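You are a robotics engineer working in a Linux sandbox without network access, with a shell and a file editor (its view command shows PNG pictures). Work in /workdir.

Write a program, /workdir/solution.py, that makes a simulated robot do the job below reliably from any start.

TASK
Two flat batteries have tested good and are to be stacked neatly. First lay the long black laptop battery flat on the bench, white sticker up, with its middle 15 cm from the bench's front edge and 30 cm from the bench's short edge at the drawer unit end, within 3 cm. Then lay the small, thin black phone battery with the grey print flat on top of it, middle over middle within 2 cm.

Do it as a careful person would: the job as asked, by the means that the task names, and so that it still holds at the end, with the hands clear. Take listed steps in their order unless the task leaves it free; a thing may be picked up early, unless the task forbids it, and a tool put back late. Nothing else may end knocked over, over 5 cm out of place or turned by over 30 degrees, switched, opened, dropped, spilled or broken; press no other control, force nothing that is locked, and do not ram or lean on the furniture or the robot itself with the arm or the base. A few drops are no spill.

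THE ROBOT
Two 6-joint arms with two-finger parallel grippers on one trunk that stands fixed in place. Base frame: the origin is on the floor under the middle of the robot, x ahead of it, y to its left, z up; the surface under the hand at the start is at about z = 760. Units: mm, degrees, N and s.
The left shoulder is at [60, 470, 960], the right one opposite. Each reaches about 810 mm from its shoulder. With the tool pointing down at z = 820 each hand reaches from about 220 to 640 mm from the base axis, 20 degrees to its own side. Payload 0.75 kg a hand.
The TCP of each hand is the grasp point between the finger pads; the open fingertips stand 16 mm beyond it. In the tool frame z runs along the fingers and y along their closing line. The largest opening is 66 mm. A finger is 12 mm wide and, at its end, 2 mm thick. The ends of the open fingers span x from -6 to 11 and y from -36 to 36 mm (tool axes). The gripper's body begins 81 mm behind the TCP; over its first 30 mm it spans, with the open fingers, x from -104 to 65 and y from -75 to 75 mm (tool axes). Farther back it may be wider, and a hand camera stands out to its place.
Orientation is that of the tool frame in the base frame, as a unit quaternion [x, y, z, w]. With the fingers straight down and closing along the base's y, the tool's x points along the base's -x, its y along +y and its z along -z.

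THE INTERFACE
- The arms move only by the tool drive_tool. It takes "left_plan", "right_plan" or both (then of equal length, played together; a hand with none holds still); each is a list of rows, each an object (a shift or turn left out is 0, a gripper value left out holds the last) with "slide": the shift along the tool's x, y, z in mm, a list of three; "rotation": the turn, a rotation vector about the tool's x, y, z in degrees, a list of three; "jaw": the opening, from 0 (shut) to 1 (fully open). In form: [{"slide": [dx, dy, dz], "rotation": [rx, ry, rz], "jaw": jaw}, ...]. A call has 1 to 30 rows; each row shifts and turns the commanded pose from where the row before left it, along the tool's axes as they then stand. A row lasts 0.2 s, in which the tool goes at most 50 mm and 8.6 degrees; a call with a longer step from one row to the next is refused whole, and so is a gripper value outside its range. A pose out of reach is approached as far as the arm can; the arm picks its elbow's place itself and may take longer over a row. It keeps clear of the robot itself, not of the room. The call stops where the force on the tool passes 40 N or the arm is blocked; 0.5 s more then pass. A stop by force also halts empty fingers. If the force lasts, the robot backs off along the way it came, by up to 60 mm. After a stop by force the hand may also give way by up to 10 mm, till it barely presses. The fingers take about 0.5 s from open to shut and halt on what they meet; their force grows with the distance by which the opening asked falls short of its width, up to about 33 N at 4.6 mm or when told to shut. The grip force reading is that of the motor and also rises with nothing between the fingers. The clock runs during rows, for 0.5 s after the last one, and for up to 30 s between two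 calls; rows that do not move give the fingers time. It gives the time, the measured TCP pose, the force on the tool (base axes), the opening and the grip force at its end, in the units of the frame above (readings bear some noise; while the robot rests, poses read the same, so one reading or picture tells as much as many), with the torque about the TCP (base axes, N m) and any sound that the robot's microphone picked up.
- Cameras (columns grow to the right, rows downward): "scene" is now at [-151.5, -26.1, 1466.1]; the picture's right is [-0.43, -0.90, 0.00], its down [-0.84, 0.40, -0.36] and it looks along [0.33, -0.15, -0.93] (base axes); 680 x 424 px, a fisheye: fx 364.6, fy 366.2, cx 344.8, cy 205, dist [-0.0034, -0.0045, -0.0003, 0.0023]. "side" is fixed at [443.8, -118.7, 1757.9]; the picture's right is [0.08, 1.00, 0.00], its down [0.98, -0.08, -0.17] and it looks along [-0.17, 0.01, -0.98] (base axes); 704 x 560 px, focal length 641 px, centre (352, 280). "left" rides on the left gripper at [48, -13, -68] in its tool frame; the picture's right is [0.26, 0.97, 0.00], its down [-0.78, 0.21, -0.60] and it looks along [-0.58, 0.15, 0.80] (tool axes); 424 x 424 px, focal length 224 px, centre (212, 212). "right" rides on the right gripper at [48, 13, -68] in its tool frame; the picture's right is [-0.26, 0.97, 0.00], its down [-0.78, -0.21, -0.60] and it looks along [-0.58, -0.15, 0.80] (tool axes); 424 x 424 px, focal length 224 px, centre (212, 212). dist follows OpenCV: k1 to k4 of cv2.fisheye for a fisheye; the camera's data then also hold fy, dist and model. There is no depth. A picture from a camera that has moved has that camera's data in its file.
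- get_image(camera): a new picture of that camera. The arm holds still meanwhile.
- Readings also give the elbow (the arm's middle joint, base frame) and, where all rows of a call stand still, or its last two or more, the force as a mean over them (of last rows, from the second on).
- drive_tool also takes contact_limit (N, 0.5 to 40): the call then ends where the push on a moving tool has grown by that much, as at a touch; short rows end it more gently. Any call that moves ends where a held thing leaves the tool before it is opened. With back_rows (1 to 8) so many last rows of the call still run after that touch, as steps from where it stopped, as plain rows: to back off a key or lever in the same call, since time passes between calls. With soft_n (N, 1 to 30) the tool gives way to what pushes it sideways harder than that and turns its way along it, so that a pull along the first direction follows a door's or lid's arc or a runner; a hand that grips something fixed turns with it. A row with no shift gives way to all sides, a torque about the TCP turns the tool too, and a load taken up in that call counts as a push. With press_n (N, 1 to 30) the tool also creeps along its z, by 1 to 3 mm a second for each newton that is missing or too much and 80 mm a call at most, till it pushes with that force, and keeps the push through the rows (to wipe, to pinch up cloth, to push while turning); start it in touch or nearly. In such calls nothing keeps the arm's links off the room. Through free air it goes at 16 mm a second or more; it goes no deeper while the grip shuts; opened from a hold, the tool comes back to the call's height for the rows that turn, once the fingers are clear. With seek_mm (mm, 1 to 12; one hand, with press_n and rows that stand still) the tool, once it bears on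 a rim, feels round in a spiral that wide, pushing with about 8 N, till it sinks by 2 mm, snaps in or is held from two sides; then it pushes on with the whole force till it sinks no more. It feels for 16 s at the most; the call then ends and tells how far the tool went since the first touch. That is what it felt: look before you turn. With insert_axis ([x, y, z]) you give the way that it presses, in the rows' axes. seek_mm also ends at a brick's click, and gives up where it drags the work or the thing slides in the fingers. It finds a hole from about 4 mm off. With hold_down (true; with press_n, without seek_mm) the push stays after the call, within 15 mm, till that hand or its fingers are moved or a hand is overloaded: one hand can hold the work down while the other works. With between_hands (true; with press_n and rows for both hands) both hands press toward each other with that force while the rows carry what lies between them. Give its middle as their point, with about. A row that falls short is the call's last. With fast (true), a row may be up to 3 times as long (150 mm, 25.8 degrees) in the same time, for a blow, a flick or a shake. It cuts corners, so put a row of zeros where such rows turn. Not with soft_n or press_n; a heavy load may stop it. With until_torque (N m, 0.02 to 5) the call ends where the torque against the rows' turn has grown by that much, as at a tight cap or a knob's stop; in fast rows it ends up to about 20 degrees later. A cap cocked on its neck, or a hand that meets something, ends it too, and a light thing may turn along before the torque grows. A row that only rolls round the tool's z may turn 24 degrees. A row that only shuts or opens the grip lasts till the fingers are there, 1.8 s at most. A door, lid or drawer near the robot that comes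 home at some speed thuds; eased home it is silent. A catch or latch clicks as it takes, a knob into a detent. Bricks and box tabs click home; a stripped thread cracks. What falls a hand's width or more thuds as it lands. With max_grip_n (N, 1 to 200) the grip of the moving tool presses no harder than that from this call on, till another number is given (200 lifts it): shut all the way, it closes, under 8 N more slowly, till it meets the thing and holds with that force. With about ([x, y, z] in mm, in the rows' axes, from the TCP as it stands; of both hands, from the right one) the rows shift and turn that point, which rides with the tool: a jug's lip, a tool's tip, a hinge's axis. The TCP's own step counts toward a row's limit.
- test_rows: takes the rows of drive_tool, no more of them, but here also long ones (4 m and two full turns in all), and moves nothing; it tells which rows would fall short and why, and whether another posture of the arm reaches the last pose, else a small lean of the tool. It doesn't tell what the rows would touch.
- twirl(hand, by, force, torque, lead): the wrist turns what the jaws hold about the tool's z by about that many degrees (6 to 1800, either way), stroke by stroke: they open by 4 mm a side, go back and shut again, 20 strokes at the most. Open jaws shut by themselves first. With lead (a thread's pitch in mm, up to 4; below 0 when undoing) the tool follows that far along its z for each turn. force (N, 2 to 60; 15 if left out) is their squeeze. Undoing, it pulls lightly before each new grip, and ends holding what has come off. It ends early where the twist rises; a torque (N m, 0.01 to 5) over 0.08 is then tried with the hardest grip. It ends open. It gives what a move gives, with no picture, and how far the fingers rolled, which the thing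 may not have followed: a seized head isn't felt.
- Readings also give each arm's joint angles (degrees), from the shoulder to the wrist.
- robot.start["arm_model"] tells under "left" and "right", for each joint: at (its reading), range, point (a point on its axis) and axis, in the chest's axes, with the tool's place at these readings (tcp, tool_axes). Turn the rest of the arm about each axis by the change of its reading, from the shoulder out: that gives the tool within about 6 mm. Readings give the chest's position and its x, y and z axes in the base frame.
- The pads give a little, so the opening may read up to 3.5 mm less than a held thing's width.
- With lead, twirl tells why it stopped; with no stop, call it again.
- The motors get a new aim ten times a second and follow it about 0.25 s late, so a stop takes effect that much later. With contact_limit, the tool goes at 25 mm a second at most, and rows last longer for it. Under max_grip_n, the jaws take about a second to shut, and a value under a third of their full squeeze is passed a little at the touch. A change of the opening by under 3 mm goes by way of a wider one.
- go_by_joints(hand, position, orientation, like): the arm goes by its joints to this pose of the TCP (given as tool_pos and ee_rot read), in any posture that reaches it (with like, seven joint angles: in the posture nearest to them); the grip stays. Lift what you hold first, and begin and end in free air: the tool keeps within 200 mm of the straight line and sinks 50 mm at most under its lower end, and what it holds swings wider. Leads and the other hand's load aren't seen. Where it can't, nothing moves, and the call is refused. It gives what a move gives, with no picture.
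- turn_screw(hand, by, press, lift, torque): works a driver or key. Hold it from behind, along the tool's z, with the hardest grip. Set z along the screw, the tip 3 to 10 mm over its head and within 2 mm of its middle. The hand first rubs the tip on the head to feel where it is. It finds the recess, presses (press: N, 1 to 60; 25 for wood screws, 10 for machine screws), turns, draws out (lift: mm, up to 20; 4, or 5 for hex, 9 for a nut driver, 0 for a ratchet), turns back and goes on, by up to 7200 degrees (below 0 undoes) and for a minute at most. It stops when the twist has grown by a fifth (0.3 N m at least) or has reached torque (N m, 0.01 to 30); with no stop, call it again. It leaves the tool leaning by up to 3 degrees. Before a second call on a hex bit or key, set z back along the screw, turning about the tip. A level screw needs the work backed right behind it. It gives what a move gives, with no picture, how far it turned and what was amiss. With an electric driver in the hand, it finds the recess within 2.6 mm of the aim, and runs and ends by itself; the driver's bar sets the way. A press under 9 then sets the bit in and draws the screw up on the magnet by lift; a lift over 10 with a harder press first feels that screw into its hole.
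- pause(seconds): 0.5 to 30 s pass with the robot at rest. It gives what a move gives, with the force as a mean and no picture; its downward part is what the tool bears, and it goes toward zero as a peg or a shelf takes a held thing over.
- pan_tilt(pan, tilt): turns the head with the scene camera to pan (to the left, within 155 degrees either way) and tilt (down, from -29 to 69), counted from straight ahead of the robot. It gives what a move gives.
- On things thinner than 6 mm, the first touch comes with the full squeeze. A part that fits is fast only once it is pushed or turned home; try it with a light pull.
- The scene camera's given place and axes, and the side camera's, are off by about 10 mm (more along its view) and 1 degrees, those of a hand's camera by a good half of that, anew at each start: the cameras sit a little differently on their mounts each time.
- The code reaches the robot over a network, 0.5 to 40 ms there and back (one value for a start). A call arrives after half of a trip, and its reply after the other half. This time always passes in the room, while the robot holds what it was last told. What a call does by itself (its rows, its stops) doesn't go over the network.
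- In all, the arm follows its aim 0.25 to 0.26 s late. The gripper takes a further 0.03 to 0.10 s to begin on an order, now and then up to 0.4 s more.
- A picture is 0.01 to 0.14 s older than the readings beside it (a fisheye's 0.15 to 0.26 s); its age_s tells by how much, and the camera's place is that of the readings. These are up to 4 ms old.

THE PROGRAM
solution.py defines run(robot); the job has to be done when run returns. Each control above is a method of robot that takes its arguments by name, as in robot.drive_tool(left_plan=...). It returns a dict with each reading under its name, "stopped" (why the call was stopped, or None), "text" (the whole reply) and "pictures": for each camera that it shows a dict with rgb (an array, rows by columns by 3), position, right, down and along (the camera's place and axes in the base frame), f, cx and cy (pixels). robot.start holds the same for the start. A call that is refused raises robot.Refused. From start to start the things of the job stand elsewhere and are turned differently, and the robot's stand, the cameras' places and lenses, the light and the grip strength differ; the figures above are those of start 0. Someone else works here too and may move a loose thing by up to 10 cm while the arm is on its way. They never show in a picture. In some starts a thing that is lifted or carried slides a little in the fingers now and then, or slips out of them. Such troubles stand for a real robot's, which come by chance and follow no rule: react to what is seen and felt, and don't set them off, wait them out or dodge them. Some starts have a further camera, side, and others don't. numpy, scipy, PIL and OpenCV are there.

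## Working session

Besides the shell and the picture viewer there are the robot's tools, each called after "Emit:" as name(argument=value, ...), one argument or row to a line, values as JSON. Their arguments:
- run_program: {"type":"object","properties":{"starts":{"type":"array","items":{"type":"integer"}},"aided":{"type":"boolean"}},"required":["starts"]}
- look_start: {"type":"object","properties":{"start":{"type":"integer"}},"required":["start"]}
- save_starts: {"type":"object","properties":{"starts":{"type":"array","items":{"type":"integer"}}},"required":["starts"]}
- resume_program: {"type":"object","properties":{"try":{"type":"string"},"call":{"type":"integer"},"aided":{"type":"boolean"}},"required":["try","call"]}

Start 0 reads:
clock: 0.0
left_tool_pos: [284.7, 55.1, 1052.1]
left_ee_rot: [0.001, 1.0, 0.006, -0.003]
left_force: [0.3, 0.3, -0.2]
left_wrist_torque: [-0.05, -0.01, 0.01]
left_width: 66.0
left_finger_force: 0.1
left_joint angles: [61.6, 24.3, 0.0, 57.6, 0.0, 99.0, 61.5]
left_elbow: [144.8, 314.1, 1209.1]
right_tool_pos: [366.6, -282.7, 975.7]
right_ee_rot: [-0.001, 1.0, -0.003, -0.003]
right_force: [0.5, -0.3, -0.2]
right_wrist_torque: [0.05, -0.02, -0.03]
right_width: 66.0
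right_finger_force: 0.0
right_joint angles: [31.5, 2.5, 0.0, 103.3, -0.1, 74.7, 31.3]
right_elbow: [122.1, -432.1, 1257.0]
chest position: [-0.0, -0.0, 960.0]
chest axes: [[1.0, -0.0002, 0.0], [0.0002, 1.0, 0.0], [0.0, 0.0, 1.0]]
head pan, tilt: [-25.2, 68.8]
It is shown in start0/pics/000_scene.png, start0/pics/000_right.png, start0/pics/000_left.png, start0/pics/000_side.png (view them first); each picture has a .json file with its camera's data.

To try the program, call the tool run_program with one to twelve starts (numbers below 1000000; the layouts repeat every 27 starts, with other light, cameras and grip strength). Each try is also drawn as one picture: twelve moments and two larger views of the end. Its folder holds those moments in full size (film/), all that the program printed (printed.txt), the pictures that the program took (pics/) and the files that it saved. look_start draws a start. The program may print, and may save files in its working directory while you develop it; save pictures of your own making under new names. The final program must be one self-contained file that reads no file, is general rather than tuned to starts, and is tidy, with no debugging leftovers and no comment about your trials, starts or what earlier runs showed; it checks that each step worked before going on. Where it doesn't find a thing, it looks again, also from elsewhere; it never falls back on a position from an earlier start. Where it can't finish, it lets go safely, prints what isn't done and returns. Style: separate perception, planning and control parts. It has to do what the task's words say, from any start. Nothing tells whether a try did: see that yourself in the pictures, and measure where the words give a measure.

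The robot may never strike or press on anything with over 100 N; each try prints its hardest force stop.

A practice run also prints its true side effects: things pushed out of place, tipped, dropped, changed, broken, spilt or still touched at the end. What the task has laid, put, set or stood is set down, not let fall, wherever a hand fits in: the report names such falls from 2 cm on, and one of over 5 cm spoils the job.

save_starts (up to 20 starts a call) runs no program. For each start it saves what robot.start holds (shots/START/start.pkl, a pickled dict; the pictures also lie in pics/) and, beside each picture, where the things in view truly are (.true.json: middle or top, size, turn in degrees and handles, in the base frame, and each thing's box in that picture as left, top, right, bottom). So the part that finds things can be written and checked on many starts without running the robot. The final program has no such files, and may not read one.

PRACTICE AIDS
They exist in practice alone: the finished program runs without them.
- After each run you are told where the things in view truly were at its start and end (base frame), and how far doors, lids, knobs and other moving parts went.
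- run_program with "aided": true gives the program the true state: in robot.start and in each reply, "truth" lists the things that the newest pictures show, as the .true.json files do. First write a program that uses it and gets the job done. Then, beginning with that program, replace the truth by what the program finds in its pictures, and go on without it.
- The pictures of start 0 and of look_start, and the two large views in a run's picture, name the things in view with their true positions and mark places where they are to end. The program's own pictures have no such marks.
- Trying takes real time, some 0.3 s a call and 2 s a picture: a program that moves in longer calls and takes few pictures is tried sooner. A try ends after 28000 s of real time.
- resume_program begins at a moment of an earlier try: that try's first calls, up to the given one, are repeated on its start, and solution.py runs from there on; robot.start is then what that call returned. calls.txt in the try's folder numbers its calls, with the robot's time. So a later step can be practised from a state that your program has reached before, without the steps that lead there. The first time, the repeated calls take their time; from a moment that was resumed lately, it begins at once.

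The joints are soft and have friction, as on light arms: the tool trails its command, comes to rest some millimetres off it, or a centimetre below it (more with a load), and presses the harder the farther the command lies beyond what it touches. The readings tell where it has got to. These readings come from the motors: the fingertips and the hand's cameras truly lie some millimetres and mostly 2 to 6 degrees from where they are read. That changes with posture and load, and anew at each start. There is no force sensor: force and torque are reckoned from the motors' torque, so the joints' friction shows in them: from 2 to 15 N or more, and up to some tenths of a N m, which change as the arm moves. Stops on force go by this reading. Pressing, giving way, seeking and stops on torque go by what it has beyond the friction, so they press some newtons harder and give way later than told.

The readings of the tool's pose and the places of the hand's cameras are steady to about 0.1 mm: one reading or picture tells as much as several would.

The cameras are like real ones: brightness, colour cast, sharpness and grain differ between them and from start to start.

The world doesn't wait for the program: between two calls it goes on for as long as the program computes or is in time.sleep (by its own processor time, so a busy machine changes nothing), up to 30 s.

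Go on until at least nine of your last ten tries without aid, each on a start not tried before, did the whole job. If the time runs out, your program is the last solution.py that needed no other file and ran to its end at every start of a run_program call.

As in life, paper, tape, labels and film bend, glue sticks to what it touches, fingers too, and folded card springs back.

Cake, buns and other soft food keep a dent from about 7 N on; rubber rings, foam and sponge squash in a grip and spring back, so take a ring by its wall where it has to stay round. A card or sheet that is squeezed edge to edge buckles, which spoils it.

```bash
cd /workdir; ls -laR . | head -50; for f in start0/pics/*.json; do echo $f; cat $f; echo; done; nproc; python3 -V
```

```text
.:
total 16
drwxr-xr-x  4 agent agent 4096 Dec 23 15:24 .
drwxr-xr-x 22 root  root  4096 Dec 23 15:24 ..
drwxr-xr-x  2 agent agent 4096 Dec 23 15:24 pics
drwxr-xr-x  3 agent agent 4096 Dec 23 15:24 start0

./pics:
total 8
drwxr-xr-x 2 agent agent 4096 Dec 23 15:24 .
drwxr-xr-x 4 agent agent 4096 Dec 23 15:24 ..

./start0:
total 12
drwxr-xr-x 3 agent agent 4096 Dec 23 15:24 .
drwxr-xr-x 4 agent agent 4096 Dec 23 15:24 ..
drwxr-xr-x 2 agent agent 4096 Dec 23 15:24 pics

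./start0/pics:
total 1352
drwxr-xr-x 2 agent agent   4096 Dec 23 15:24 .
drwxr-xr-x 3 agent agent   4096 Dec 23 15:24 ..
-rw-r--r-- 1 agent agent    194 Jan  1  1970 000_left.json
-rw-r--r-- 1 agent agent 278228 Jan  1  1970 000_left.png
-rw-r--r-- 1 agent agent    199 Jan  1  1970 000_right.json
-rw-r--r-- 1 agent agent 213815 Jan  1  1970 000_right.png
-rw-r--r-- 1 agent agent    275 Jan  1  1970 000_scene.json
-rw-r--r-- 1 agent agent 389539 Jan  1  1970 000_scene.png
-rw-r--r-- 1 agent agent    195 Jan  1  1970 000_side.json
-rw-r--r-- 1 agent agent 470278 Jan  1  1970 000_side.png
start0/pics/000_left.json
{"position": [236.8, 42.4, 1120.1], "right": [-0.2531, 0.9674, 0.0132], "down": [0.7793, 0.1957, 0.5953], "along": [0.5732, 0.161, -0.8034], "f": 223.8, "cx": 212.0, "cy": 212.0, "age_s": 0.043}
start0/pics/000_right.json
{"position": [319.5, -270.8, 1042.9], "right": [0.2547, 0.9669, -0.0077], "down": [0.7792, -0.2006, 0.5938], "along": [0.5726, -0.1573, -0.8046], "f": 223.8, "cx": 212.0, "cy": 212.0, "age_s": 0.018}
start0/pics/000_scene.json
{"position": [-151.5, -26.1, 1466.1], "right": [-0.4258, -0.9048, 0.0], "down": [-0.8433, 0.3969, -0.3624], "along": [0.3279, -0.1543, -0.932], "f": 364.6, "cx": 344.8, "cy": 205.0, "fy": 366.2, "dist": [-0.0034, -0.0045, -0.0003, 0.0023], "model": "fisheye", "age_s": 0.248}
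start0/pics/000_side.json
{"position": [443.8, -118.7, 1757.9], "right": [0.0791, 0.9969, 0.0], "down": [0.9817, -0.0779, -0.1735], "along": [-0.173, 0.0137, -0.9848], "f": 640.9, "cx": 352.0, "cy": 280.0, "age_s": 0.069}
2
Python 3.13.15
```

View /workdir/start0/pics/000_scene.png

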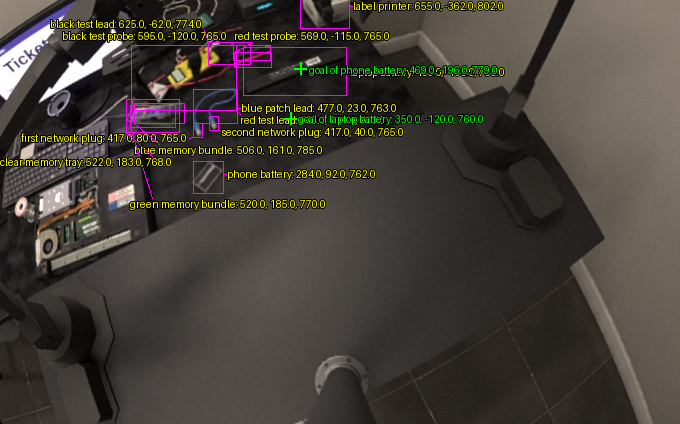

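View /workdir/start0/pics/000_side.png

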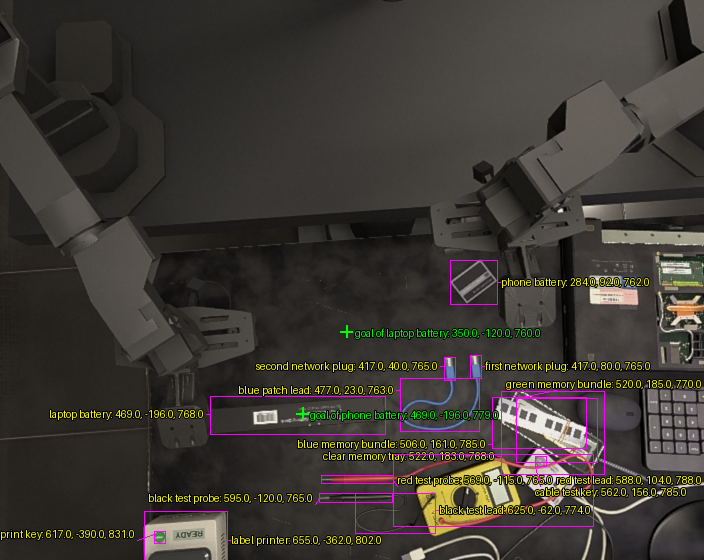

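View /workdir/start0/pics/000_left.png

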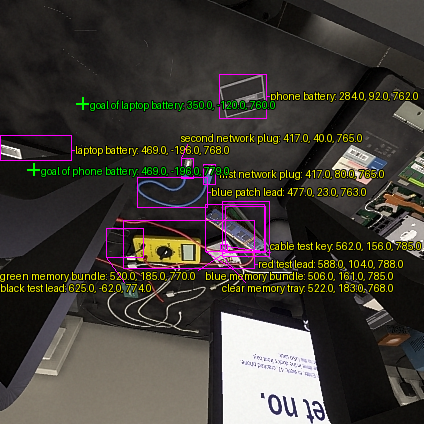

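View /workdir/start0/pics/000_right.png

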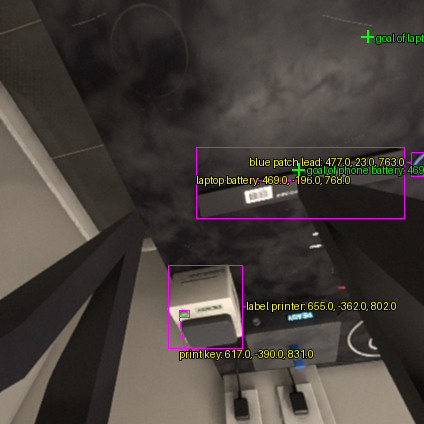

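Emit:
save_starts(
  starts=[0,1,2,3,4,5,6,7,8,9,10,11,12,13,14,15,16,17,18,19],
)

```text
shots/0: start.pkl, pics/000_scene.true.json, pics/000_right.true.json, pics/000_left.true.json, pics/000_side.true.json
shots/1: start.pkl, pics/000_scene.true.json, pics/000_right.true.json, pics/000_left.true.json, pics/000_side.true.json
shots/2: start.pkl, pics/000_scene.true.json, pics/000_right.true.json, pics/000_left.true.json, pics/000_side.true.json
shots/3: start.pkl, pics/000_scene.true.json, pics/000_right.true.json, pics/000_left.true.json, pics/000_side.true.json
shots/4: start.pkl, pics/000_scene.true.json, pics/000_right.true.json, pics/000_left.true.json, pics/000_side.true.json
shots/5: start.pkl, pics/000_scene.true.json, pics/000_right.true.json, pics/000_left.true.json, pics/000_side.true.json
shots/6: start.pkl, pics/000_scene.true.json, pics/000_right.true.json, pics/000_left.true.json, pics/000_side.true.json
shots/7: start.pkl, pics/000_scene.true.json, pics/000_right.true.json, pics/000_left.true.json, pics/000_side.true.json
shots/8: start.pkl, pics/000_scene.true.json, pics/000_right.true.json, pics/000_left.true.json, pics/000_side.true.json
shots/9: start.pkl, pics/000_scene.true.json, pics/000_right.true.json, pics/000_left.true.json, pics/000_side.true.json
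shots/10: start.pkl, pics/000_scene.true.json, pics/000_right.true.json, pics/000_left.true.json, pics/000_side.true.json
shots/11: start.pkl, pics/000_scene.true.json, pics/000_right.true.json, pics/000_left.true.json, pics/000_side.true.json
shots/12: start.pkl, pics/000_scene.true.json, pics/000_right.true.json, pics/000_left.true.json, pics/000_side.true.json
shots/13: start.pkl, pics/000_scene.true.json, pics/000_right.true.json, pics/000_left.true.json, pics/000_side.true.json
shots/14: start.pkl, pics/000_scene.true.json, pics/000_right.true.json, pics/000_left.true.json, pics/000_side.true.json
shots/15: start.pkl, pics/000_scene.true.json, pics/000_right.true.json, pics/000_left.true.json, pics/000_side.true.json
shots/16: start.pkl, pics/000_scene.true.json, pics/000_right.true.json, pics/000_left.true.json, pics/000_side.true.json
shots/17: start.pkl, pics/000_scene.true.json, pics/000_right.true.json, pics/000_left.true.json, pics/000_side.true.json
shots/18: start.pkl, pics/000_scene.true.json, pics/000_right.true.json, pics/000_left.true.json, pics/000_side.true.json
shots/19: start.pkl, pics/000_scene.true.json, pics/000_right.true.json, pics/000_left.true.json, pics/000_side.true.json
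```

```bash
cd /workdir; ls shots/0 shots/0/pics; cat shots/0/pics/000_side.true.json; echo; python3 -c "
import pickle
d=pickle.load(open('shots/0/start.pkl','rb'))
for k,v in d.items():
    if k=='pictures':
        for c,p in v.items(): print(c,{a:(b if a!='rgb' else b.shape) for a,b in p.items()})
    else: print(k,repr(v))
"
```

```text
shots/0:
pics
start.pkl

shots/0/pics:
000_left.json
000_left.png
000_left.true.json
000_right.json
000_right.png
000_right.true.json
000_scene.json
000_scene.png
000_scene.true.json
000_side.json
000_side.png
000_side.true.json
{"time_s": 0.0, "things": [{"name": "laptop battery", "centre": [469.0, -196.0, 768.0], "size": [262.0, 37.0, 16.0], "yaw": -90.0, "tilt": 0, "foot_top_z": [760.0, 776.0], "box": [210, 396, 385, 434]}, {"name": "bench end", "top": [400.0, -140.0, 760.0], "size": [520.0, 380.0], "yaw": -90.0}, {"name": "phone battery", "centre": [284.0, 92.0, 762.0], "size": [61.0, 43.0, 5.0], "yaw": 122.0, "tilt": 0, "foot_top_z": [760.0, 765.0], "box": [450, 260, 497, 304]}, {"name": "print key", "centre": [617.0, -390.0, 831.0], "moves": "slides", "axis": [0.0, 0.0, -1.0], "now": -0.0, "shut_open": [0.0, 2.0], "box": [154, 531, 165, 543]}, {"name": "second network plug", "centre": [417.0, 40.0, 765.0], "size": [13.0, 9.0, 34.0], "yaw": -90.0, "tilt": 90, "foot_top_z": [760.0, 769.0], "box": [444, 357, 455, 380]}, {"name": "first network plug", "centre": [417.0, 80.0, 765.0], "size": [13.0, 9.0, 34.0], "yaw": -90.0, "tilt": 90, "foot_top_z": [760.0, 769.0], "box": [470, 355, 481, 378]}, {"name": "red test probe", "centre": [569.0, -115.0, 765.0], "size": [106.0, 12.0, 10.0], "yaw": -93.0, "tilt": 0, "foot_top_z": [760.0, 770.0], "box": [321, 475, 393, 483]}, {"name": "blue patch lead", "centre": [477.0, 23.0, 763.0], "corners":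 [[500.0, -21.0, 762.0], [468.0, 76.0, 762.0], [434.0, 80.0, 765.0], [481.0, -39.0, 762.0]], "top_z": 765.0, "box": [400, 378, 479, 431]}, {"name": "label printer", "centre": [655.0, -362.0, 802.0], "size": [100.0, 110.0, 84.0], "yaw": -90.0, "tilt": 0, "foot_top_z": [760.0, 844.0], "box": [144, 511, 227, 560]}, {"name": "black test probe", "centre": [595.0, -120.0, 765.0], "size": [106.0, 12.0, 10.0], "yaw": -93.0, "tilt": 0, "foot_top_z": [760.0, 770.0], "box": [319, 493, 392, 502]}, {"name": "blue memory bundle", "centre": [506.0, 161.0, 785.0], "size": [134.0, 32.0, 19.0], "yaw": -114.0, "tilt": 0, "foot_top_z": [776.0, 795.0], "box": [492, 397, 586, 448]}, {"name": "green memory bundle", "centre": [520.0, 185.0, 770.0], "size": [134.0, 32.0, 12.0], "yaw": -126.0, "tilt": 0, "foot_top_z": [764.0, 775.0], "box": [516, 398, 597, 462]}, {"name": "clear memory tray", "centre": [522.0, 183.0, 768.0], "size": [146.0, 52.0, 16.0], "yaw": -126.0, "tilt": 0, "foot_top_z": [760.0, 776.0], "box": [501, 391, 604, 474]}, {"name": "black test lead", "centre": [625.0, -62.0, 774.0], "corners": [[639.0, -113.0, 762.0], [596.0, -7.0, 806.0], [596.0, -7.0, 806.0], [628.0, -120.0, 762.0]], "top_z": 816.0, "box": [355, 493, 435, 533]}, {"name": "cable test key", "centre": [562.0, 156.0, 785.0], "moves": "slides", "axis": [0.0, 0.0, -1.0], "now": -0.0, "shut_open": [0.0, 2.0], "box": [535, 456, 546, 466]}, {"name": "red test lead", "centre": [588.0, 104.0, 788.0], "corners": [[631.0, 2.0, 806.0], [600.0, 226.0, 782.0], [563.0, 223.0, 780.0], [572.0, -60.0, 765.0]], "top_z": 816.0, "box": [393, 454, 593, 526]}]}
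stopped None
text 'clock: 0.0\nleft_tool_pos: [284.7, 55.1, 1052.1]\nleft_ee_rot: [0.001, 1.0, 0.006, -0.003]\nleft_force: [0.3, 0.3, -0.2]\nleft_wrist_torque: [-0.05, -0.01, 0.01]\nleft_width: 66.0\nleft_finger_force: 0.1\nleft_joint angles: [61.6, 24.3, 0.0, 57.6, 0.0, 99.0, 61.5]\nleft_elbow: [144.8, 314.1, 1209.1]\nright_tool_pos: [366.6, -282.7, 975.7]\nright_ee_rot: [-0.001, 1.0, -0.003, -0.003]\nright_force: [0.5, -0.3, -0.2]\nright_wrist_torque: [0.05, -0.02, -0.03]\nright_width: 66.0\nright_finger_force: 0.0\nright_joint angles: [31.5, 2.5, 0.0, 103.3, -0.1, 74.7, 31.3]\nright_elbow: [122.1, -432.1, 1257.0]\nchest position: [-0.0, -0.0, 960.0]\nchest axes: [[1.0, -0.0002, 0.0], [0.0002, 1.0, 0.0], [0.0, 0.0, 1.0]]\nhead pan, tilt: [-25.2, 68.8]'
clock 0.0
left_tool_pos [284.7, 55.1, 1052.1]
left_ee_rot [0.001, 1.0, 0.006, -0.003]
left_force [0.3, 0.3, -0.2]
left_wrist_torque [-0.05, -0.01, 0.01]
left_width 66.0
left_finger_force 0.1
left_joint angles [61.6, 24.3, 0.0, 57.6, 0.0, 99.0, 61.5]
left_elbow [144.8, 314.1, 1209.1]
right_tool_pos [366.6, -282.7, 975.7]
right_ee_rot [-0.001, 1.0, -0.003, -0.003]
right_force [0.5, -0.3, -0.2]
right_wrist_torque [0.05, -0.02, -0.03]
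right_width 66.0
right_finger_force 0.0
right_joint angles [31.5, 2.5, 0.0, 103.3, -0.1, 74.7, 31.3]
right_elbow [122.1, -432.1, 1257.0]
chest position [-0.0, -0.0, 960.0]
chest axes [[1.0, -0.0002, 0.0], [0.0002, 1.0, 0.0], [0.0, 0.0, 1.0]]
head pan, tilt [-25.2, 68.8]
scene {'position': array([-151.5,  -26.1, 1466.1]), 'right': array([-0.4258, -0.9048,  0.    ]), 'down': array([-0.8433,  0.3969, -0.3624]), 'along': array([ 0.3279, -0.1543, -0.932 ]), 'f': 364.6, 'cx': 344.8, 'cy': 205.0, 'fy': 366.2, 'dist': array([-0.0034, -0.0045, -0.0003,  0.0023]), 'model': 'fisheye', 'age_s': 0.248, 'rgb': (424, 680, 3)}
right {'position': array([ 319.5, -270.8, 1042.9]), 'right': array([ 0.2547,  0.9669, -0.0077]), 'down': array([ 0.7792, -0.2006,  0.5938]), 'along': array([ 0.5726, -0.1573, -0.8046]), 'f': 223.8, 'cx': 212.0, 'cy': 212.0, 'age_s': 0.018, 'rgb': (424, 424, 3)}
left {'position': array([ 236.8,   42.4, 1120.1]), 'right': array([-0.2531,  0.9674,  0.0132]), 'down': array([0.7793, 0.1957, 0.5953]), 'along': array([ 0.5732,  0.161 , -0.8034]), 'f': 223.8, 'cx': 212.0, 'cy': 212.0, 'age_s': 0.043, 'rgb': (424, 424, 3)}
side {'position': array([ 443.8, -118.7, 1757.9]), 'right': array([0.0791, 0.9969, 0.    ]), 'down': array([ 0.9817, -0.0779, -0.1735]), 'along': array([-0.173 ,  0.0137, -0.9848]), 'f': 640.9, 'cx': 352.0, 'cy': 280.0, 'age_s': 0.069, 'rgb': (560, 704, 3)}
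arm_model {'left': {'at': [61.57, 24.25, 0.0, 57.57, -0.01, 99.0, 61.46], 'range': [[-175.0, 175.0], [-104.0, 70.0], [0.0, 0.0], [2.0, 178.0], [-175.0, 175.0], [-105.0, 126.0], [-175.0, 175.0]], 'point': [[60.0, 470.0, -48.1], [60.0, 470.0, 0.0], [60.0, 470.0, 0.0], [144.5, 313.9, 249.1], [238.8, 139.8, 277.5], [285.9, 52.8, 291.8], [285.2, 54.1, 187.0]], 'axis': [[0.0, 0.0, -1.0], [0.8794, 0.4761, 0.0], [0.0, 0.0, 0.0], [0.8794, 0.4761, 0.0], [-0.4713, 0.8704, -0.1423], [0.8794, 0.4761, 0.0002], [0.0066, -0.0127, 0.9999]], 'slides': [False, False, False, False, False, False, False], 'tcp': [284.7, 55.3, 92.0], 'tool_axes': [[-1.0, 0.001, 0.0058], [0.001, 0.9999, 0.0127], [-0.0058, 0.0127, -0.9999]]}, 'right': {'at': [31.51, 2.48, 0.0, 103.32, -0.12, 74.72, 31.34], 'range': [[-175.0, 175.0], [-104.0, 70.0], [0.0, 0.0], [2.0, 178.0], [-175.0, 175.0], [-105.0, 126.0], [-175.0, 175.0]], 'point': [[60.0, -470.0, -48.0], [60.0, -470.0, 0.0], [60.0, -470.0, 0.0], [121.8, -432.1, 297.1], [285.9, -331.5, 242.7], [367.9, -281.2, 215.4], [367.2, -281.9, 110.7]], 'axis': [[0.0, 0.0, 1.0], [-0.5227, 0.8525, 0.0], [0.0, 0.0, 0.0], [-0.5227, 0.8525, 0.0], [0.8203, 0.5029, -0.2724], [-0.5232, 0.8522, -0.0021], [-0.0068, -0.0066, -1.0]], 'slides': [False, False, False, False, False, False, False], 'tcp': [366.6, -282.6, 15.7], 'tool_axes': [[-1.0, -0.0028, 0.006], [-0.0029, 1.0, -0.0066], [-0.006, -0.0066, -1.0]]}}
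```

Emit:
save_starts(
  starts=[20,21,22,23,24,25,26,27,28,29,30,31,32,33,34,35,36,37,38,39],
)

```text
shots/20: start.pkl, pics/000_scene.true.json, pics/000_right.true.json, pics/000_left.true.json, pics/000_side.true.json
shots/21: start.pkl, pics/000_scene.true.json, pics/000_right.true.json, pics/000_left.true.json, pics/000_side.true.json
shots/22: start.pkl, pics/000_scene.true.json, pics/000_right.true.json, pics/000_left.true.json, pics/000_side.true.json
shots/23: start.pkl, pics/000_scene.true.json, pics/000_right.true.json, pics/000_left.true.json, pics/000_side.true.json
shots/24: start.pkl, pics/000_scene.true.json, pics/000_right.true.json, pics/000_left.true.json, pics/000_side.true.json
shots/25: start.pkl, pics/000_scene.true.json, pics/000_right.true.json, pics/000_left.true.json, pics/000_side.true.json
shots/26: start.pkl, pics/000_scene.true.json, pics/000_right.true.json, pics/000_left.true.json, pics/000_side.true.json
shots/27: start.pkl, pics/000_scene.true.json, pics/000_right.true.json, pics/000_left.true.json, pics/000_side.true.json
shots/28: start.pkl, pics/000_scene.true.json, pics/000_right.true.json, pics/000_left.true.json, pics/000_side.true.json
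shots/29: start.pkl, pics/000_scene.true.json, pics/000_right.true.json, pics/000_left.true.json, pics/000_side.true.json
shots/30: start.pkl, pics/000_scene.true.json, pics/000_right.true.json, pics/000_left.true.json, pics/000_side.true.json
shots/31: start.pkl, pics/000_scene.true.json, pics/000_right.true.json, pics/000_left.true.json, pics/000_side.true.json
shots/32: start.pkl, pics/000_scene.true.json, pics/000_right.true.json, pics/000_left.true.json, pics/000_side.true.json
shots/33: start.pkl, pics/000_scene.true.json, pics/000_right.true.json, pics/000_left.true.json, pics/000_side.true.json
shots/34: start.pkl, pics/000_scene.true.json, pics/000_right.true.json, pics/000_left.true.json, pics/000_side.true.json
shots/35: start.pkl, pics/000_scene.true.json, pics/000_right.true.json, pics/000_left.true.json, pics/000_side.true.json
shots/36: start.pkl, pics/000_scene.true.json, pics/000_right.true.json, pics/000_left.true.json, pics/000_side.true.json
shots/37: start.pkl, pics/000_scene.true.json, pics/000_right.true.json, pics/000_left.true.json, pics/000_side.true.json
shots/38: start.pkl, pics/000_scene.true.json, pics/000_right.true.json, pics/000_left.true.json, pics/000_side.true.json
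shots/39: start.pkl, pics/000_scene.true.json, pics/000_right.true.json, pics/000_left.true.json, pics/000_side.true.json
```

```bash
cd /workdir; cat > dev_common.py <<'EOF'
import pickle, json, glob, os
import numpy as np
def load(s):
    d=pickle.load(open(f'/workdir/shots/{s}/start.pkl','rb'))
    tr={}
    for f in glob.glob(f'/workdir/shots/{s}/pics/*.true.json'):
        for t in json.load(open(f))['things']: tr[t['name']]=t
    return d,tr
def starts():
    return sorted(int(os.path.basename(p)) for p in glob.glob('/workdir/shots/*'))
EOF
python3 -c "
from dev_common import *
for s in starts():
    d,tr=load(s)
    L=tr.get('laptop battery',{});P=tr.get('phone battery',{});B=tr.get('bench end',{})
    print(s,list(d['pictures']),'L',L.get('centre'),L.get('size'),L.get('yaw'),L.get('tilt'),'P',P.get('centre'),P.get('size'),P.get('yaw'),'B',B.get('top'),B.get('size'),B.get('yaw'), d['head pan, tilt'])
"
```

```text
0 ['scene', 'right', 'left', 'side'] L [469.0, -196.0, 768.0] [262.0, 37.0, 16.0] -90.0 0 P [284.0, 92.0, 762.0] [61.0, 43.0, 5.0] 122.0 B [400.0, -140.0, 760.0] [520.0, 380.0] -90.0 [-25.2, 68.8]
1 ['scene', 'right', 'left', 'side'] L [488.0, -207.0, 768.0] [262.0, 37.0, 16.0] -90.0 0 P [294.0, 62.0, 762.0] [61.0, 43.0, 5.0] -171.0 B [400.0, -140.0, 760.0] [520.0, 380.0] -90.0 [1.0, 65.8]
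2 ['scene', 'right', 'left', 'side'] L [520.0, -159.0, 768.0] [262.0, 37.0, 16.0] -90.0 0 P [355.0, 133.0, 762.0] [61.0, 43.0, 5.0] -107.0 B [450.0, -90.0, 760.0] [520.0, 380.0] -90.0 [-30.9, 47.8]
3 ['scene', 'right', 'left', 'side'] L [461.0, -79.0, 768.0] [262.0, 37.0, 16.0] -90.0 0 P [312.0, 189.0, 762.0] [61.0, 43.0, 5.0] -46.0 B [400.0, -40.0, 760.0] [520.0, 380.0] -90.0 [-0.3, 48.3]
4 ['scene', 'right', 'left', 'side'] L [557.0, -171.0, 768.0] [262.0, 37.0, 16.0] -135.0 0 P [629.0, 99.0, 762.0] [61.0, 43.0, 5.0] 76.0 B [537.0, -99.0, 760.0] [520.0, 380.0] -135.0 [11.3, 50.1]
5 ['scene', 'right', 'left', 'side'] L [500.0, -203.0, 768.0] [262.0, 37.0, 16.0] -90.0 0 P [316.0, 91.0, 762.0] [61.0, 43.0, 5.0] -119.0 B [400.0, -140.0, 760.0] [520.0, 380.0] -90.0 [-16.2, 65.7]
6 ['scene', 'right', 'left', 'side'] L [478.0, -204.0, 768.0] [262.0, 37.0, 16.0] -90.0 0 P [294.0, 72.0, 762.0] [61.0, 43.0, 5.0] 113.0 B [400.0, -140.0, 760.0] [520.0, 380.0] -90.0 [-31.5, 63.5]
7 ['scene', 'right', 'left', 'side'] L [566.0, -184.0, 768.0] [262.0, 37.0, 16.0] -135.0 0 P [614.0, 123.0, 762.0] [61.0, 43.0, 5.0] -30.0 B [537.0, -99.0, 760.0] [520.0, 380.0] -135.0 [-20.7, 38.1]
8 ['scene', 'right', 'left', 'side'] L [545.0, -194.0, 768.0] [262.0, 37.0, 16.0] -135.0 0 P [632.0, 132.0, 762.0] [61.0, 43.0, 5.0] -4.0 B [537.0, -99.0, 760.0] [520.0, 380.0] -135.0 [-2.9, 45.9]
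9 ['scene', 'right', 'left', 'side'] L [573.0, -201.0, 768.0] [262.0, 37.0, 16.0] -135.0 0 P [638.0, 113.0, 762.0] [61.0, 43.0, 5.0] 166.0 B [537.0, -99.0, 760.0] [520.0, 380.0] -135.0 [6.8, 36.3]
10 ['scene', 'right', 'left', 'side'] L [482.0, -198.0, 768.0] [262.0, 37.0, 16.0] -90.0 0 P [320.0, 55.0, 762.0] [61.0, 43.0, 5.0] -11.0 B [400.0, -140.0, 760.0] [520.0, 380.0] -90.0 [-9.7, 68.2]
11 ['scene', 'right', 'left', 'side'] L [485.0, -108.0, 768.0] [262.0, 37.0, 16.0] -90.0 0 P [289.0, 189.0, 762.0] [61.0, 43.0, 5.0] 100.0 B [400.0, -40.0, 760.0] [520.0, 380.0] -90.0 [-34.2, 49.3]
12 ['scene', 'right', 'left', 'side'] L [477.0, -106.0, 768.0] [262.0, 37.0, 16.0] -90.0 0 P [283.0, 178.0, 762.0] [61.0, 43.0, 5.0] 38.0 B [400.0, -40.0, 760.0] [520.0, 380.0] -90.0 [17.4, 37.4]
13 ['scene', 'right', 'left', 'side'] L [561.0, -188.0, 768.0] [262.0, 37.0, 16.0] -135.0 0 P [618.0, 139.0, 762.0] [61.0, 43.0, 5.0] -111.0 B [537.0, -99.0, 760.0] [520.0, 380.0] -135.0 [-23.7, 68.8]
14 ['scene', 'right', 'left', 'side'] L [467.0, -88.0, 768.0] [262.0, 37.0, 16.0] -90.0 0 P [309.0, 180.0, 762.0] [61.0, 43.0, 5.0] -131.0 B [400.0, -40.0, 760.0] [520.0, 380.0] -90.0 [8.2, 58.2]
15 ['scene', 'right', 'left', 'side'] L [483.0, -200.0, 768.0] [262.0, 37.0, 16.0] -90.0 0 P [292.0, 112.0, 762.0] [61.0, 43.0, 5.0] -83.0 B [400.0, -140.0, 760.0] [520.0, 380.0] -90.0 [-7.3, 67.5]
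16 ['scene', 'right', 'left', 'side'] L [553.0, -192.0, 768.0] [262.0, 37.0, 16.0] -135.0 0 P [631.0, 165.0, 762.0] [61.0, 43.0, 5.0] 59.0 B [537.0, -99.0, 760.0] [520.0, 380.0] -135.0 [18.4, 40.6]
17 ['scene', 'right', 'left', 'side'] L [556.0, -197.0, 768.0] [262.0, 37.0, 16.0] -135.0 0 P [609.0, 124.0, 762.0] [61.0, 43.0, 5.0] -158.0 B [537.0, -99.0, 760.0] [520.0, 380.0] -135.0 [5.3, 63.8]
18 ['scene', 'right', 'left', 'side'] L [461.0, -88.0, 768.0] [262.0, 37.0, 16.0] -90.0 0 P [309.0, 157.0, 762.0] [61.0, 43.0, 5.0] 73.0 B [400.0, -40.0, 760.0] [520.0, 380.0] -90.0 [-17.9, 68.8]
19 ['scene', 'right', 'left', 'side'] L [553.0, -181.0, 768.0] [262.0, 37.0, 16.0] -135.0 0 P [637.0, 114.0, 762.0] [61.0, 43.0, 5.0] 28.0 B [537.0, -99.0, 760.0] [520.0, 380.0] -135.0 [-25.8, 55.5]
20 ['scene', 'right', 'left', 'side'] L [552.0, -196.0, 768.0] [262.0, 37.0, 16.0] -135.0 0 P [612.0, 143.0, 762.0] [61.0, 43.0, 5.0] -178.0 B [537.0, -99.0, 760.0] [520.0, 380.0] -135.0 [10.5, 37.6]
21 ['scene', 'right', 'left', 'side'] L [563.0, -174.0, 768.0] [262.0, 37.0, 16.0] -135.0 0 P [630.0, 110.0, 762.0] [61.0, 43.0, 5.0] 1.0 B [537.0, -99.0, 760.0] [520.0, 380.0] -135.0 [-2.2, 34.3]
22 ['scene', 'right', 'left', 'side'] L [578.0, -192.0, 768.0] [262.0, 37.0, 16.0] -135.0 0 P [626.0, 113.0, 762.0] [61.0, 43.0, 5.0] -33.0 B [537.0, -99.0, 760.0] [520.0, 380.0] -135.0 [12.7, 33.9]
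23 ['scene', 'right', 'left', 'side'] L [576.0, -199.0, 768.0] [262.0, 37.0, 16.0] -135.0 0 P [632.0, 126.0, 762.0] [61.0, 43.0, 5.0] 41.0 B [537.0, -99.0, 760.0] [520.0, 380.0] -135.0 [-31.7, 53.0]
24 ['scene', 'right', 'left', 'side'] L [472.0, -189.0, 768.0] [262.0, 37.0, 16.0] -90.0 0 P [291.0, 114.0, 762.0] [61.0, 43.0, 5.0] 97.0 B [400.0, -140.0, 760.0] [520.0, 380.0] -90.0 [-33.8, 68.8]
25 ['scene', 'right', 'left', 'side'] L [547.0, -186.0, 768.0] [262.0, 37.0, 16.0] -135.0 0 P [630.0, 101.0, 762.0] [61.0, 43.0, 5.0] -157.0 B [537.0, -99.0, 760.0] [520.0, 380.0] -135.0 [-24.8, 52.8]
26 ['scene', 'right', 'left', 'side'] L [569.0, -206.0, 768.0] [262.0, 37.0, 16.0] -135.0 0 P [608.0, 116.0, 762.0] [61.0, 43.0, 5.0] -80.0 B [537.0, -99.0, 760.0] [520.0, 380.0] -135.0 [-20.0, 44.4]
27 ['scene', 'right', 'left', 'side'] L [469.0, -196.0, 768.0] [262.0, 37.0, 16.0] -90.0 0 P [284.0, 92.0, 762.0] [61.0, 43.0, 5.0] 122.0 B [400.0, -140.0, 760.0] [520.0, 380.0] -90.0 [-13.2, 55.0]
28 ['scene', 'right', 'left', 'side'] L [488.0, -207.0, 768.0] [262.0, 37.0, 16.0] -90.0 0 P [294.0, 62.0, 762.0] [61.0, 43.0, 5.0] -171.0 B [400.0, -140.0, 760.0] [520.0, 380.0] -90.0 [5.5, 65.2]
29 ['scene', 'right', 'left', 'side'] L [520.0, -159.0, 768.0] [262.0, 37.0, 16.0] -90.0 0 P [355.0, 133.0, 762.0] [61.0, 43.0, 5.0] -107.0 B [450.0, -90.0, 760.0] [520.0, 380.0] -90.0 [-9.6, 48.8]
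30 ['scene', 'right', 'left', 'side'] L [461.0, -79.0, 768.0] [262.0, 37.0, 16.0] -90.0 0 P [312.0, 189.0, 762.0] [61.0, 43.0, 5.0] -46.0 B [400.0, -40.0, 760.0] [520.0, 380.0] -90.0 [21.6, 67.3]
31 ['scene', 'right', 'left', 'side'] L [557.0, -171.0, 768.0] [262.0, 37.0, 16.0] -135.0 0 P [629.0, 99.0, 762.0] [61.0, 43.0, 5.0] 76.0 B [537.0, -99.0, 760.0] [520.0, 380.0] -135.0 [6.9, 49.1]
32 ['scene', 'right', 'left', 'side'] L [500.0, -203.0, 768.0] [262.0, 37.0, 16.0] -90.0 0 P [316.0, 91.0, 762.0] [61.0, 43.0, 5.0] -119.0 B [400.0, -140.0, 760.0] [520.0, 380.0] -90.0 [4.2, 35.5]
33 ['scene', 'right', 'left', 'side'] L [478.0, -204.0, 768.0] [262.0, 37.0, 16.0] -90.0 0 P [294.0, 72.0, 762.0] [61.0, 43.0, 5.0] 113.0 B [400.0, -140.0, 760.0] [520.0, 380.0] -90.0 [6.7, 39.4]
34 ['scene', 'right', 'left', 'side'] L [566.0, -184.0, 768.0] [262.0, 37.0, 16.0] -135.0 0 P [614.0, 123.0, 762.0] [61.0, 43.0, 5.0] -30.0 B [537.0, -99.0, 760.0] [520.0, 380.0] -135.0 [-10.0, 57.5]
35 ['scene', 'right', 'left', 'side'] L [545.0, -194.0, 768.0] [262.0, 37.0, 16.0] -135.0 0 P [632.0, 132.0, 762.0] [61.0, 43.0, 5.0] -4.0 B [537.0, -99.0, 760.0] [520.0, 380.0] -135.0 [-27.5, 47.9]
36 ['scene', 'right', 'left', 'side'] L [573.0, -201.0, 768.0] [262.0, 37.0, 16.0] -135.0 0 P [639.0, 112.0, 762.0] [61.0, 43.0, 5.0] 166.0 B [537.0, -99.0, 760.0] [520.0, 380.0] -135.0 [14.5, 50.4]
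37 ['scene', 'right', 'left', 'side'] L [482.0, -198.0, 768.0] [262.0, 37.0, 16.0] -90.0 0 P [320.0, 55.0, 762.0] [61.0, 43.0, 5.0] -11.0 B [400.0, -140.0, 760.0] [520.0, 380.0] -90.0 [-19.9, 37.5]
38 ['scene', 'right', 'left', 'side'] L [485.0, -108.0, 768.0] [262.0, 37.0, 16.0] -90.0 0 P [289.0, 189.0, 762.0] [61.0, 43.0, 5.0] 100.0 B [400.0, -40.0, 760.0] [520.0, 380.0] -90.0 [-9.9, 67.3]
39 ['scene', 'right', 'left', 'side'] L [477.0, -106.0, 768.0] [262.0, 37.0, 16.0] -90.0 0 P [283.0, 178.0, 762.0] [61.0, 43.0, 5.0] 38.0 B [400.0, -40.0, 760.0] [520.0, 380.0] -90.0 [13.4, 34.9]
```

```bash
cd /workdir; mkdir -p viz; python3 -c "
from dev_common import *
from PIL import Image
def sheet(ss,cam,fn,cols=3):
    ims=[Image.fromarray(load(s)[0]['pictures'][cam]['rgb']) for s in ss]
    w,h=ims[0].size
    S=Image.new('RGB',(w*cols,h*((len(ims)+cols-1)//cols)))
    for i,im in enumerate(ims): S.paste(im,(w*(i%cols),h*(i//cols)))
    S.save(fn)
sheet([0,2,3,4,7,13],'side','viz/side_a.png')
sheet([0,2,3,4,7,13,9,12,21],'scene','viz/scene_a.png')
sheet([0,2,3,4,7,13,9,12],'left','viz/left_a.png',4)
sheet([0,2,3,4,7,13,9,12],'right','viz/right_a.png',4)
for s in starts():
    d,tr=load(s)
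    print(s,d['left_tool_pos'],d['left_ee_rot'],d['right_tool_pos'],d['right_ee_rot'],d['pictures']['side']['position'],d['pictures']['scene']['position'],d['pictures']['scene']['f'],d['pictures']['left']['f'], d['chest position'])
"
```

```text
0 [284.7, 55.1, 1052.1] [0.001, 1.0, 0.006, -0.003] [366.6, -282.7, 975.7] [-0.001, 1.0, -0.003, -0.003] [ 443.8 -118.7 1757.9] [-151.5  -26.1 1466.1] 364.6 223.8 [-0.0, -0.0, 960.0]
1 [351.8, 36.9, 983.7] [0.001, 1.0, 0.007, -0.004] [397.1, -314.0, 954.0] [-0.002, 1.0, -0.003, -0.005] [ 273.5 -302.1 1739.5] [-1.4110e+02  1.1000e+00  1.4694e+03] 364.6 223.8 [0.0, -0.1, 960.0]
2 [335.6, 114.3, 1006.1] [0.0, 1.0, 0.005, -0.004] [425.0, -262.4, 1006.4] [-0.001, 1.0, -0.003, -0.004] [ 520.8  -80.2 1741.8] [-130.5  -45.7 1494. ] 364.6 223.8 [-0.0, -0.2, 959.9]
3 [324.2, 142.4, 1044.9] [0.001, 1.0, 0.005, -0.003] [281.9, -67.0, 1051.8] [0.0, 1.0, -0.006, -0.004] [ 236.7   -5.9 2100.9] [-1.1850e+02 -5.0000e-01  1.4931e+03] 364.6 223.8 [0.0, -0.1, 959.9]
4 [398.8, 124.6, 946.8] [0.0, 1.0, 0.004, -0.005] [377.7, -178.8, 977.1] [-0.001, 1.0, -0.004, -0.003] [ 768.6  -32.6 1687.3] [-122.2   17.  1490.4] 364.6 223.8 [-0.1, -0.0, 959.8]
5 [346.8, 68.7, 977.6] [0.001, 1.0, 0.005, -0.005] [437.9, -316.0, 1020.1] [-0.001, 1.0, -0.002, -0.004] [ 233.1 -228.1 1745.5] [-143.6  -18.4 1469.5] 364.6 223.8 [-0.0, 0.1, 960.0]
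6 [348.8, 62.9, 1031.1] [0.0, 1.0, 0.006, -0.004] [403.9, -329.4, 1046.0] [-0.001, 1.0, -0.001, -0.005] [  51.8 -264.6 1705.1] [-148.   -36.1 1472.1] 364.6 223.8 [0.2, -0.2, 960.0]
7 [335.8, 112.2, 1051.0] [0.0, 1.0, 0.005, -0.004] [324.7, -140.2, 1046.1] [-0.001, 1.0, -0.003, -0.004] [ 607.5 -264.8 1706.2] [-115.2  -34.6 1509.8] 364.6 223.8 [-0.1, 0.0, 960.0]
8 [330.2, 128.4, 1020.6] [0.001, 1.0, 0.005, -0.004] [368.9, -197.5, 975.4] [-0.002, 1.0, -0.004, -0.003] [ 639.2  -62.  1732.6] [-116.    -4.7 1496.9] 364.6 223.8 [-0.1, 0.0, 960.1]
9 [406.1, 98.1, 951.8] [0.0, 1.0, 0.006, -0.005] [377.0, -181.3, 1004.1] [-0.001, 1.0, -0.004, -0.004] [ 719.6   80.6 1689.3] [-108.2   11.8 1513. ] 364.6 223.8 [-0.1, -0.2, 960.0]
10 [352.5, 36.5, 1008.0] [0.001, 1.0, 0.006, -0.004] [338.0, -246.3, 1036.0] [0.001, 1.0, -0.003, -0.003] [ -43.9  -64.5 2033.9] [-145.6  -10.5 1466.7] 364.6 223.8 [-0.1, -0.1, 959.9]
11 [371.1, 192.1, 1005.2] [0.001, 1.0, 0.004, -0.004] [320.6, -150.2, 1022.9] [0.0, 1.0, -0.005, -0.003] [ 184.5  -71.2 1750.7] [-134.6  -49.1 1491.7] 364.6 223.8 [0.1, 0.0, 960.0]
12 [330.7, 126.7, 1009.0] [0.001, 1.0, 0.004, -0.003] [337.8, -105.8, 1031.7] [0.0, 1.0, -0.004, -0.004] [ 259.   -10.7 1760.4] [-112.9   29.5 1511. ] 364.6 223.8 [0.2, 0.2, 960.0]
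13 [378.8, 176.1, 947.4] [0.0, 1.0, 0.003, -0.005] [389.8, -150.4, 972.1] [-0.001, 1.0, -0.005, -0.004] [ 805.1  -15.2 1683.6] [-150.8  -24.7 1466.1] 364.6 223.8 [0.0, 0.0, 960.1]
14 [363.8, 207.0, 1048.5] [0.001, 1.0, 0.004, -0.004] [378.2, -178.6, 1004.8] [0.0, 1.0, -0.005, -0.004] [ 179.8 -113.5 1737.9] [-131.1   11.  1478.9] 364.6 223.8 [-0.1, -0.1, 960.0]
15 [349.2, 58.0, 981.2] [0.0, 1.0, 0.006, -0.003] [482.2, -328.8, 947.1] [0.0, 1.0, -0.002, -0.006] [ 177.7  -97.  1758.8] [-144.3   -8.  1467.4] 364.6 223.8 [0.1, 0.1, 960.2]
16 [424.9, 210.4, 971.7] [0.001, 1.0, 0.004, -0.004] [415.9, -214.0, 951.0] [-0.001, 1.0, -0.004, -0.004] [ 417.8   61.4 1740.4] [-115.9   30.4 1505.5] 364.6 223.8 [-0.0, 0.1, 960.2]
17 [389.9, 150.4, 956.9] [0.001, 1.0, 0.005, -0.004] [380.9, -171.5, 965.0] [0.0, 1.0, -0.005, -0.005] [ 687.5   88.7 1704.4] [-138.6    6.3 1471.7] 364.6 223.8 [0.0, -0.2, 960.0]
18 [426.3, 242.4, 956.1] [0.001, 1.0, 0.003, -0.005] [375.0, -185.9, 997.9] [0.0, 1.0, -0.005, -0.004] [ 228.2  131.2 1739.4] [-148.6  -18.8 1466.1] 364.6 223.8 [0.1, 0.0, 959.9]
19 [333.9, 118.3, 1029.5] [0.001, 1.0, 0.005, -0.004] [327.9, -133.3, 1056.1] [-0.001, 1.0, -0.003, -0.004] [ 697.6 -102.3 1714.3] [-134.9  -34.9 1482.5] 364.6 223.8 [0.1, 0.1, 960.1]
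20 [340.9, 95.1, 1045.8] [0.001, 1.0, 0.005, -0.003] [426.4, -229.6, 979.8] [-0.001, 1.0, -0.004, -0.003] [ 476.3  138.7 2076.9] [-110.2   18.  1510.7] 364.6 223.8 [-0.0, -0.2, 960.0]
21 [326.8, 135.7, 1008.4] [0.001, 1.0, 0.004, -0.004] [364.5, -205.8, 1014.3] [-0.001, 1.0, -0.003, -0.004] [ 489.7 -159.3 1737.5] [-106.1   -3.9 1516.5] 364.6 223.8 [-0.2, -0.1, 960.1]
22 [279.0, 79.5, 1052.2] [0.001, 1.0, 0.006, -0.004] [372.8, -188.8, 973.9] [-0.001, 1.0, -0.004, -0.004] [ 475.   175.1 1709.8] [-108.3   22.1 1517.2] 364.6 223.8 [0.1, -0.1, 960.0]
23 [323.2, 145.0, 1016.8] [0.001, 1.0, 0.004, -0.004] [404.7, -207.7, 967.4] [-0.002, 1.0, -0.003, -0.004] [ 786.9  -79.  1692.4] [-136.2  -43.8 1486.2] 364.6 223.8 [0.3, -0.1, 960.0]
24 [337.9, 105.3, 1008.7] [0.001, 1.0, 0.006, -0.003] [356.7, -217.9, 978.7] [-0.002, 1.0, -0.003, -0.003] [ 593.3 -279.5 1709.7] [-156.   -34.1 1466.1] 364.6 223.8 [0.0, -0.1, 959.8]
25 [328.8, 132.5, 1015.3] [0.0, 1.0, 0.004, -0.004] [373.2, -189.2, 1010.3] [-0.001, 1.0, -0.004, -0.005] [ 740.6 -133.3 1702.7] [-131.1  -35.  1486.5] 364.6 223.8 [0.1, 0.0, 960.1]
26 [327.2, 133.9, 1015.7] [0.001, 1.0, 0.003, -0.004] [368.9, -197.8, 1041.5] [0.0, 1.0, -0.004, -0.003] [ 826.8  -65.4 1675.5] [-120.   -31.7 1499.3] 364.6 223.8 [0.2, -0.0, 960.0]
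27 [345.5, 77.8, 972.9] [0.001, 1.0, 0.005, -0.003] [348.1, -232.6, 1042.7] [0.001, 1.0, -0.004, -0.003] [ -37.5  143.6 2032.4] [-128.4  -18.4 1483.2] 364.6 223.8 [0.2, -0.0, 960.0]
28 [341.6, 93.6, 974.6] [0.0, 1.0, 0.006, -0.003] [400.6, -353.1, 1015.1] [-0.001, 1.0, -0.003, -0.005] [ 254.8  -51.8 1749.4] [-140.5    6.4 1470.1] 364.6 223.8 [-0.2, 0.1, 959.9]
29 [342.5, 90.3, 1004.1] [0.0, 1.0, 0.005, -0.004] [438.3, -257.0, 966.2] [-0.001, 1.0, -0.003, -0.005] [ 460.2 -107.3 1750.2] [-120.1  -14.7 1492.4] 364.6 223.8 [0.0, 0.1, 960.0]
30 [358.6, 215.2, 1010.5] [0.001, 1.0, 0.003, -0.004] [334.3, -116.7, 1047.7] [-0.001, 1.0, -0.005, -0.004] [ 511.1  -70.3 2089.7] [-147.9   23.5 1467.7] 364.6 223.8 [-0.1, -0.0, 960.0]
31 [341.2, 94.7, 984.6] [0.0, 1.0, 0.004, -0.004] [327.2, -136.1, 1055.1] [-0.001, 1.0, -0.004, -0.003] [ 680.5  106.  1696.1] [-119.9   10.5 1492. ] 364.6 223.8 [0.1, 0.1, 960.0]
32 [349.0, 58.5, 1020.7] [0.001, 1.0, 0.006, -0.004] [361.7, -209.9, 996.4] [-0.001, 1.0, -0.003, -0.003] [ 593.9 -151.2 1714.2] [-107.1    7.4 1514.4] 364.6 223.8 [-0.1, 0.1, 960.1]
33 [343.8, 86.4, 1040.2] [0.0, 1.0, 0.005, -0.003] [363.9, -279.2, 1037.7] [-0.001, 1.0, -0.003, -0.005] [ 609.7 -295.3 2062.6] [-110.6   11.3 1507.6] 364.6 223.8 [0.1, -0.1, 960.0]
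34 [334.2, 116.4, 1008.0] [0.0, 1.0, 0.005, -0.004] [322.8, -144.1, 1035.3] [-0.001, 1.0, -0.003, -0.003] [ 597.8  -16.  1731.9] [-130.7  -13.5 1479.8] 364.6 223.8 [-0.0, -0.0, 959.9]
35 [378.3, 177.8, 962.6] [0.001, 1.0, 0.004, -0.004] [363.3, -208.1, 1027.5] [-0.001, 1.0, -0.003, -0.004] [ 702.1  -74.  1719.4] [-128.1  -41.1 1493.7] 364.6 223.8 [0.0, 0.1, 959.9]
36 [334.9, 115.5, 1036.4] [0.0, 1.0, 0.005, -0.003] [321.9, -148.0, 1048.4] [-0.001, 1.0, -0.005, -0.003] [ 607.2 -205.8 1719.6] [-123.5   21.6 1489.9] 364.6 223.8 [0.1, 0.0, 959.9]
37 [352.0, 36.3, 957.3] [0.001, 1.0, 0.006, -0.003] [400.9, -293.3, 957.7] [-0.001, 1.0, -0.003, -0.004] [ -37.7 -211.6 2036.2] [-114.3  -33.6 1510.8] 364.6 223.8 [-0.1, 0.1, 960.0]
38 [458.9, 274.9, 952.9] [0.001, 1.0, 0.003, -0.005] [335.1, -113.9, 1020.8] [0.0, 1.0, -0.005, -0.004] [ 422.3   72.2 1767.1] [-144.2  -10.9 1467.7] 364.6 223.8 [0.0, 0.2, 960.1]
39 [392.7, 215.0, 977.4] [0.001, 1.0, 0.004, -0.004] [332.3, -123.1, 1053.9] [-0.001, 1.0, -0.004, -0.004] [ 380.4  127.7 1742.9] [-109.2   23.3 1515.3] 364.6 223.8 [-0.2, 0.0, 960.0]
```

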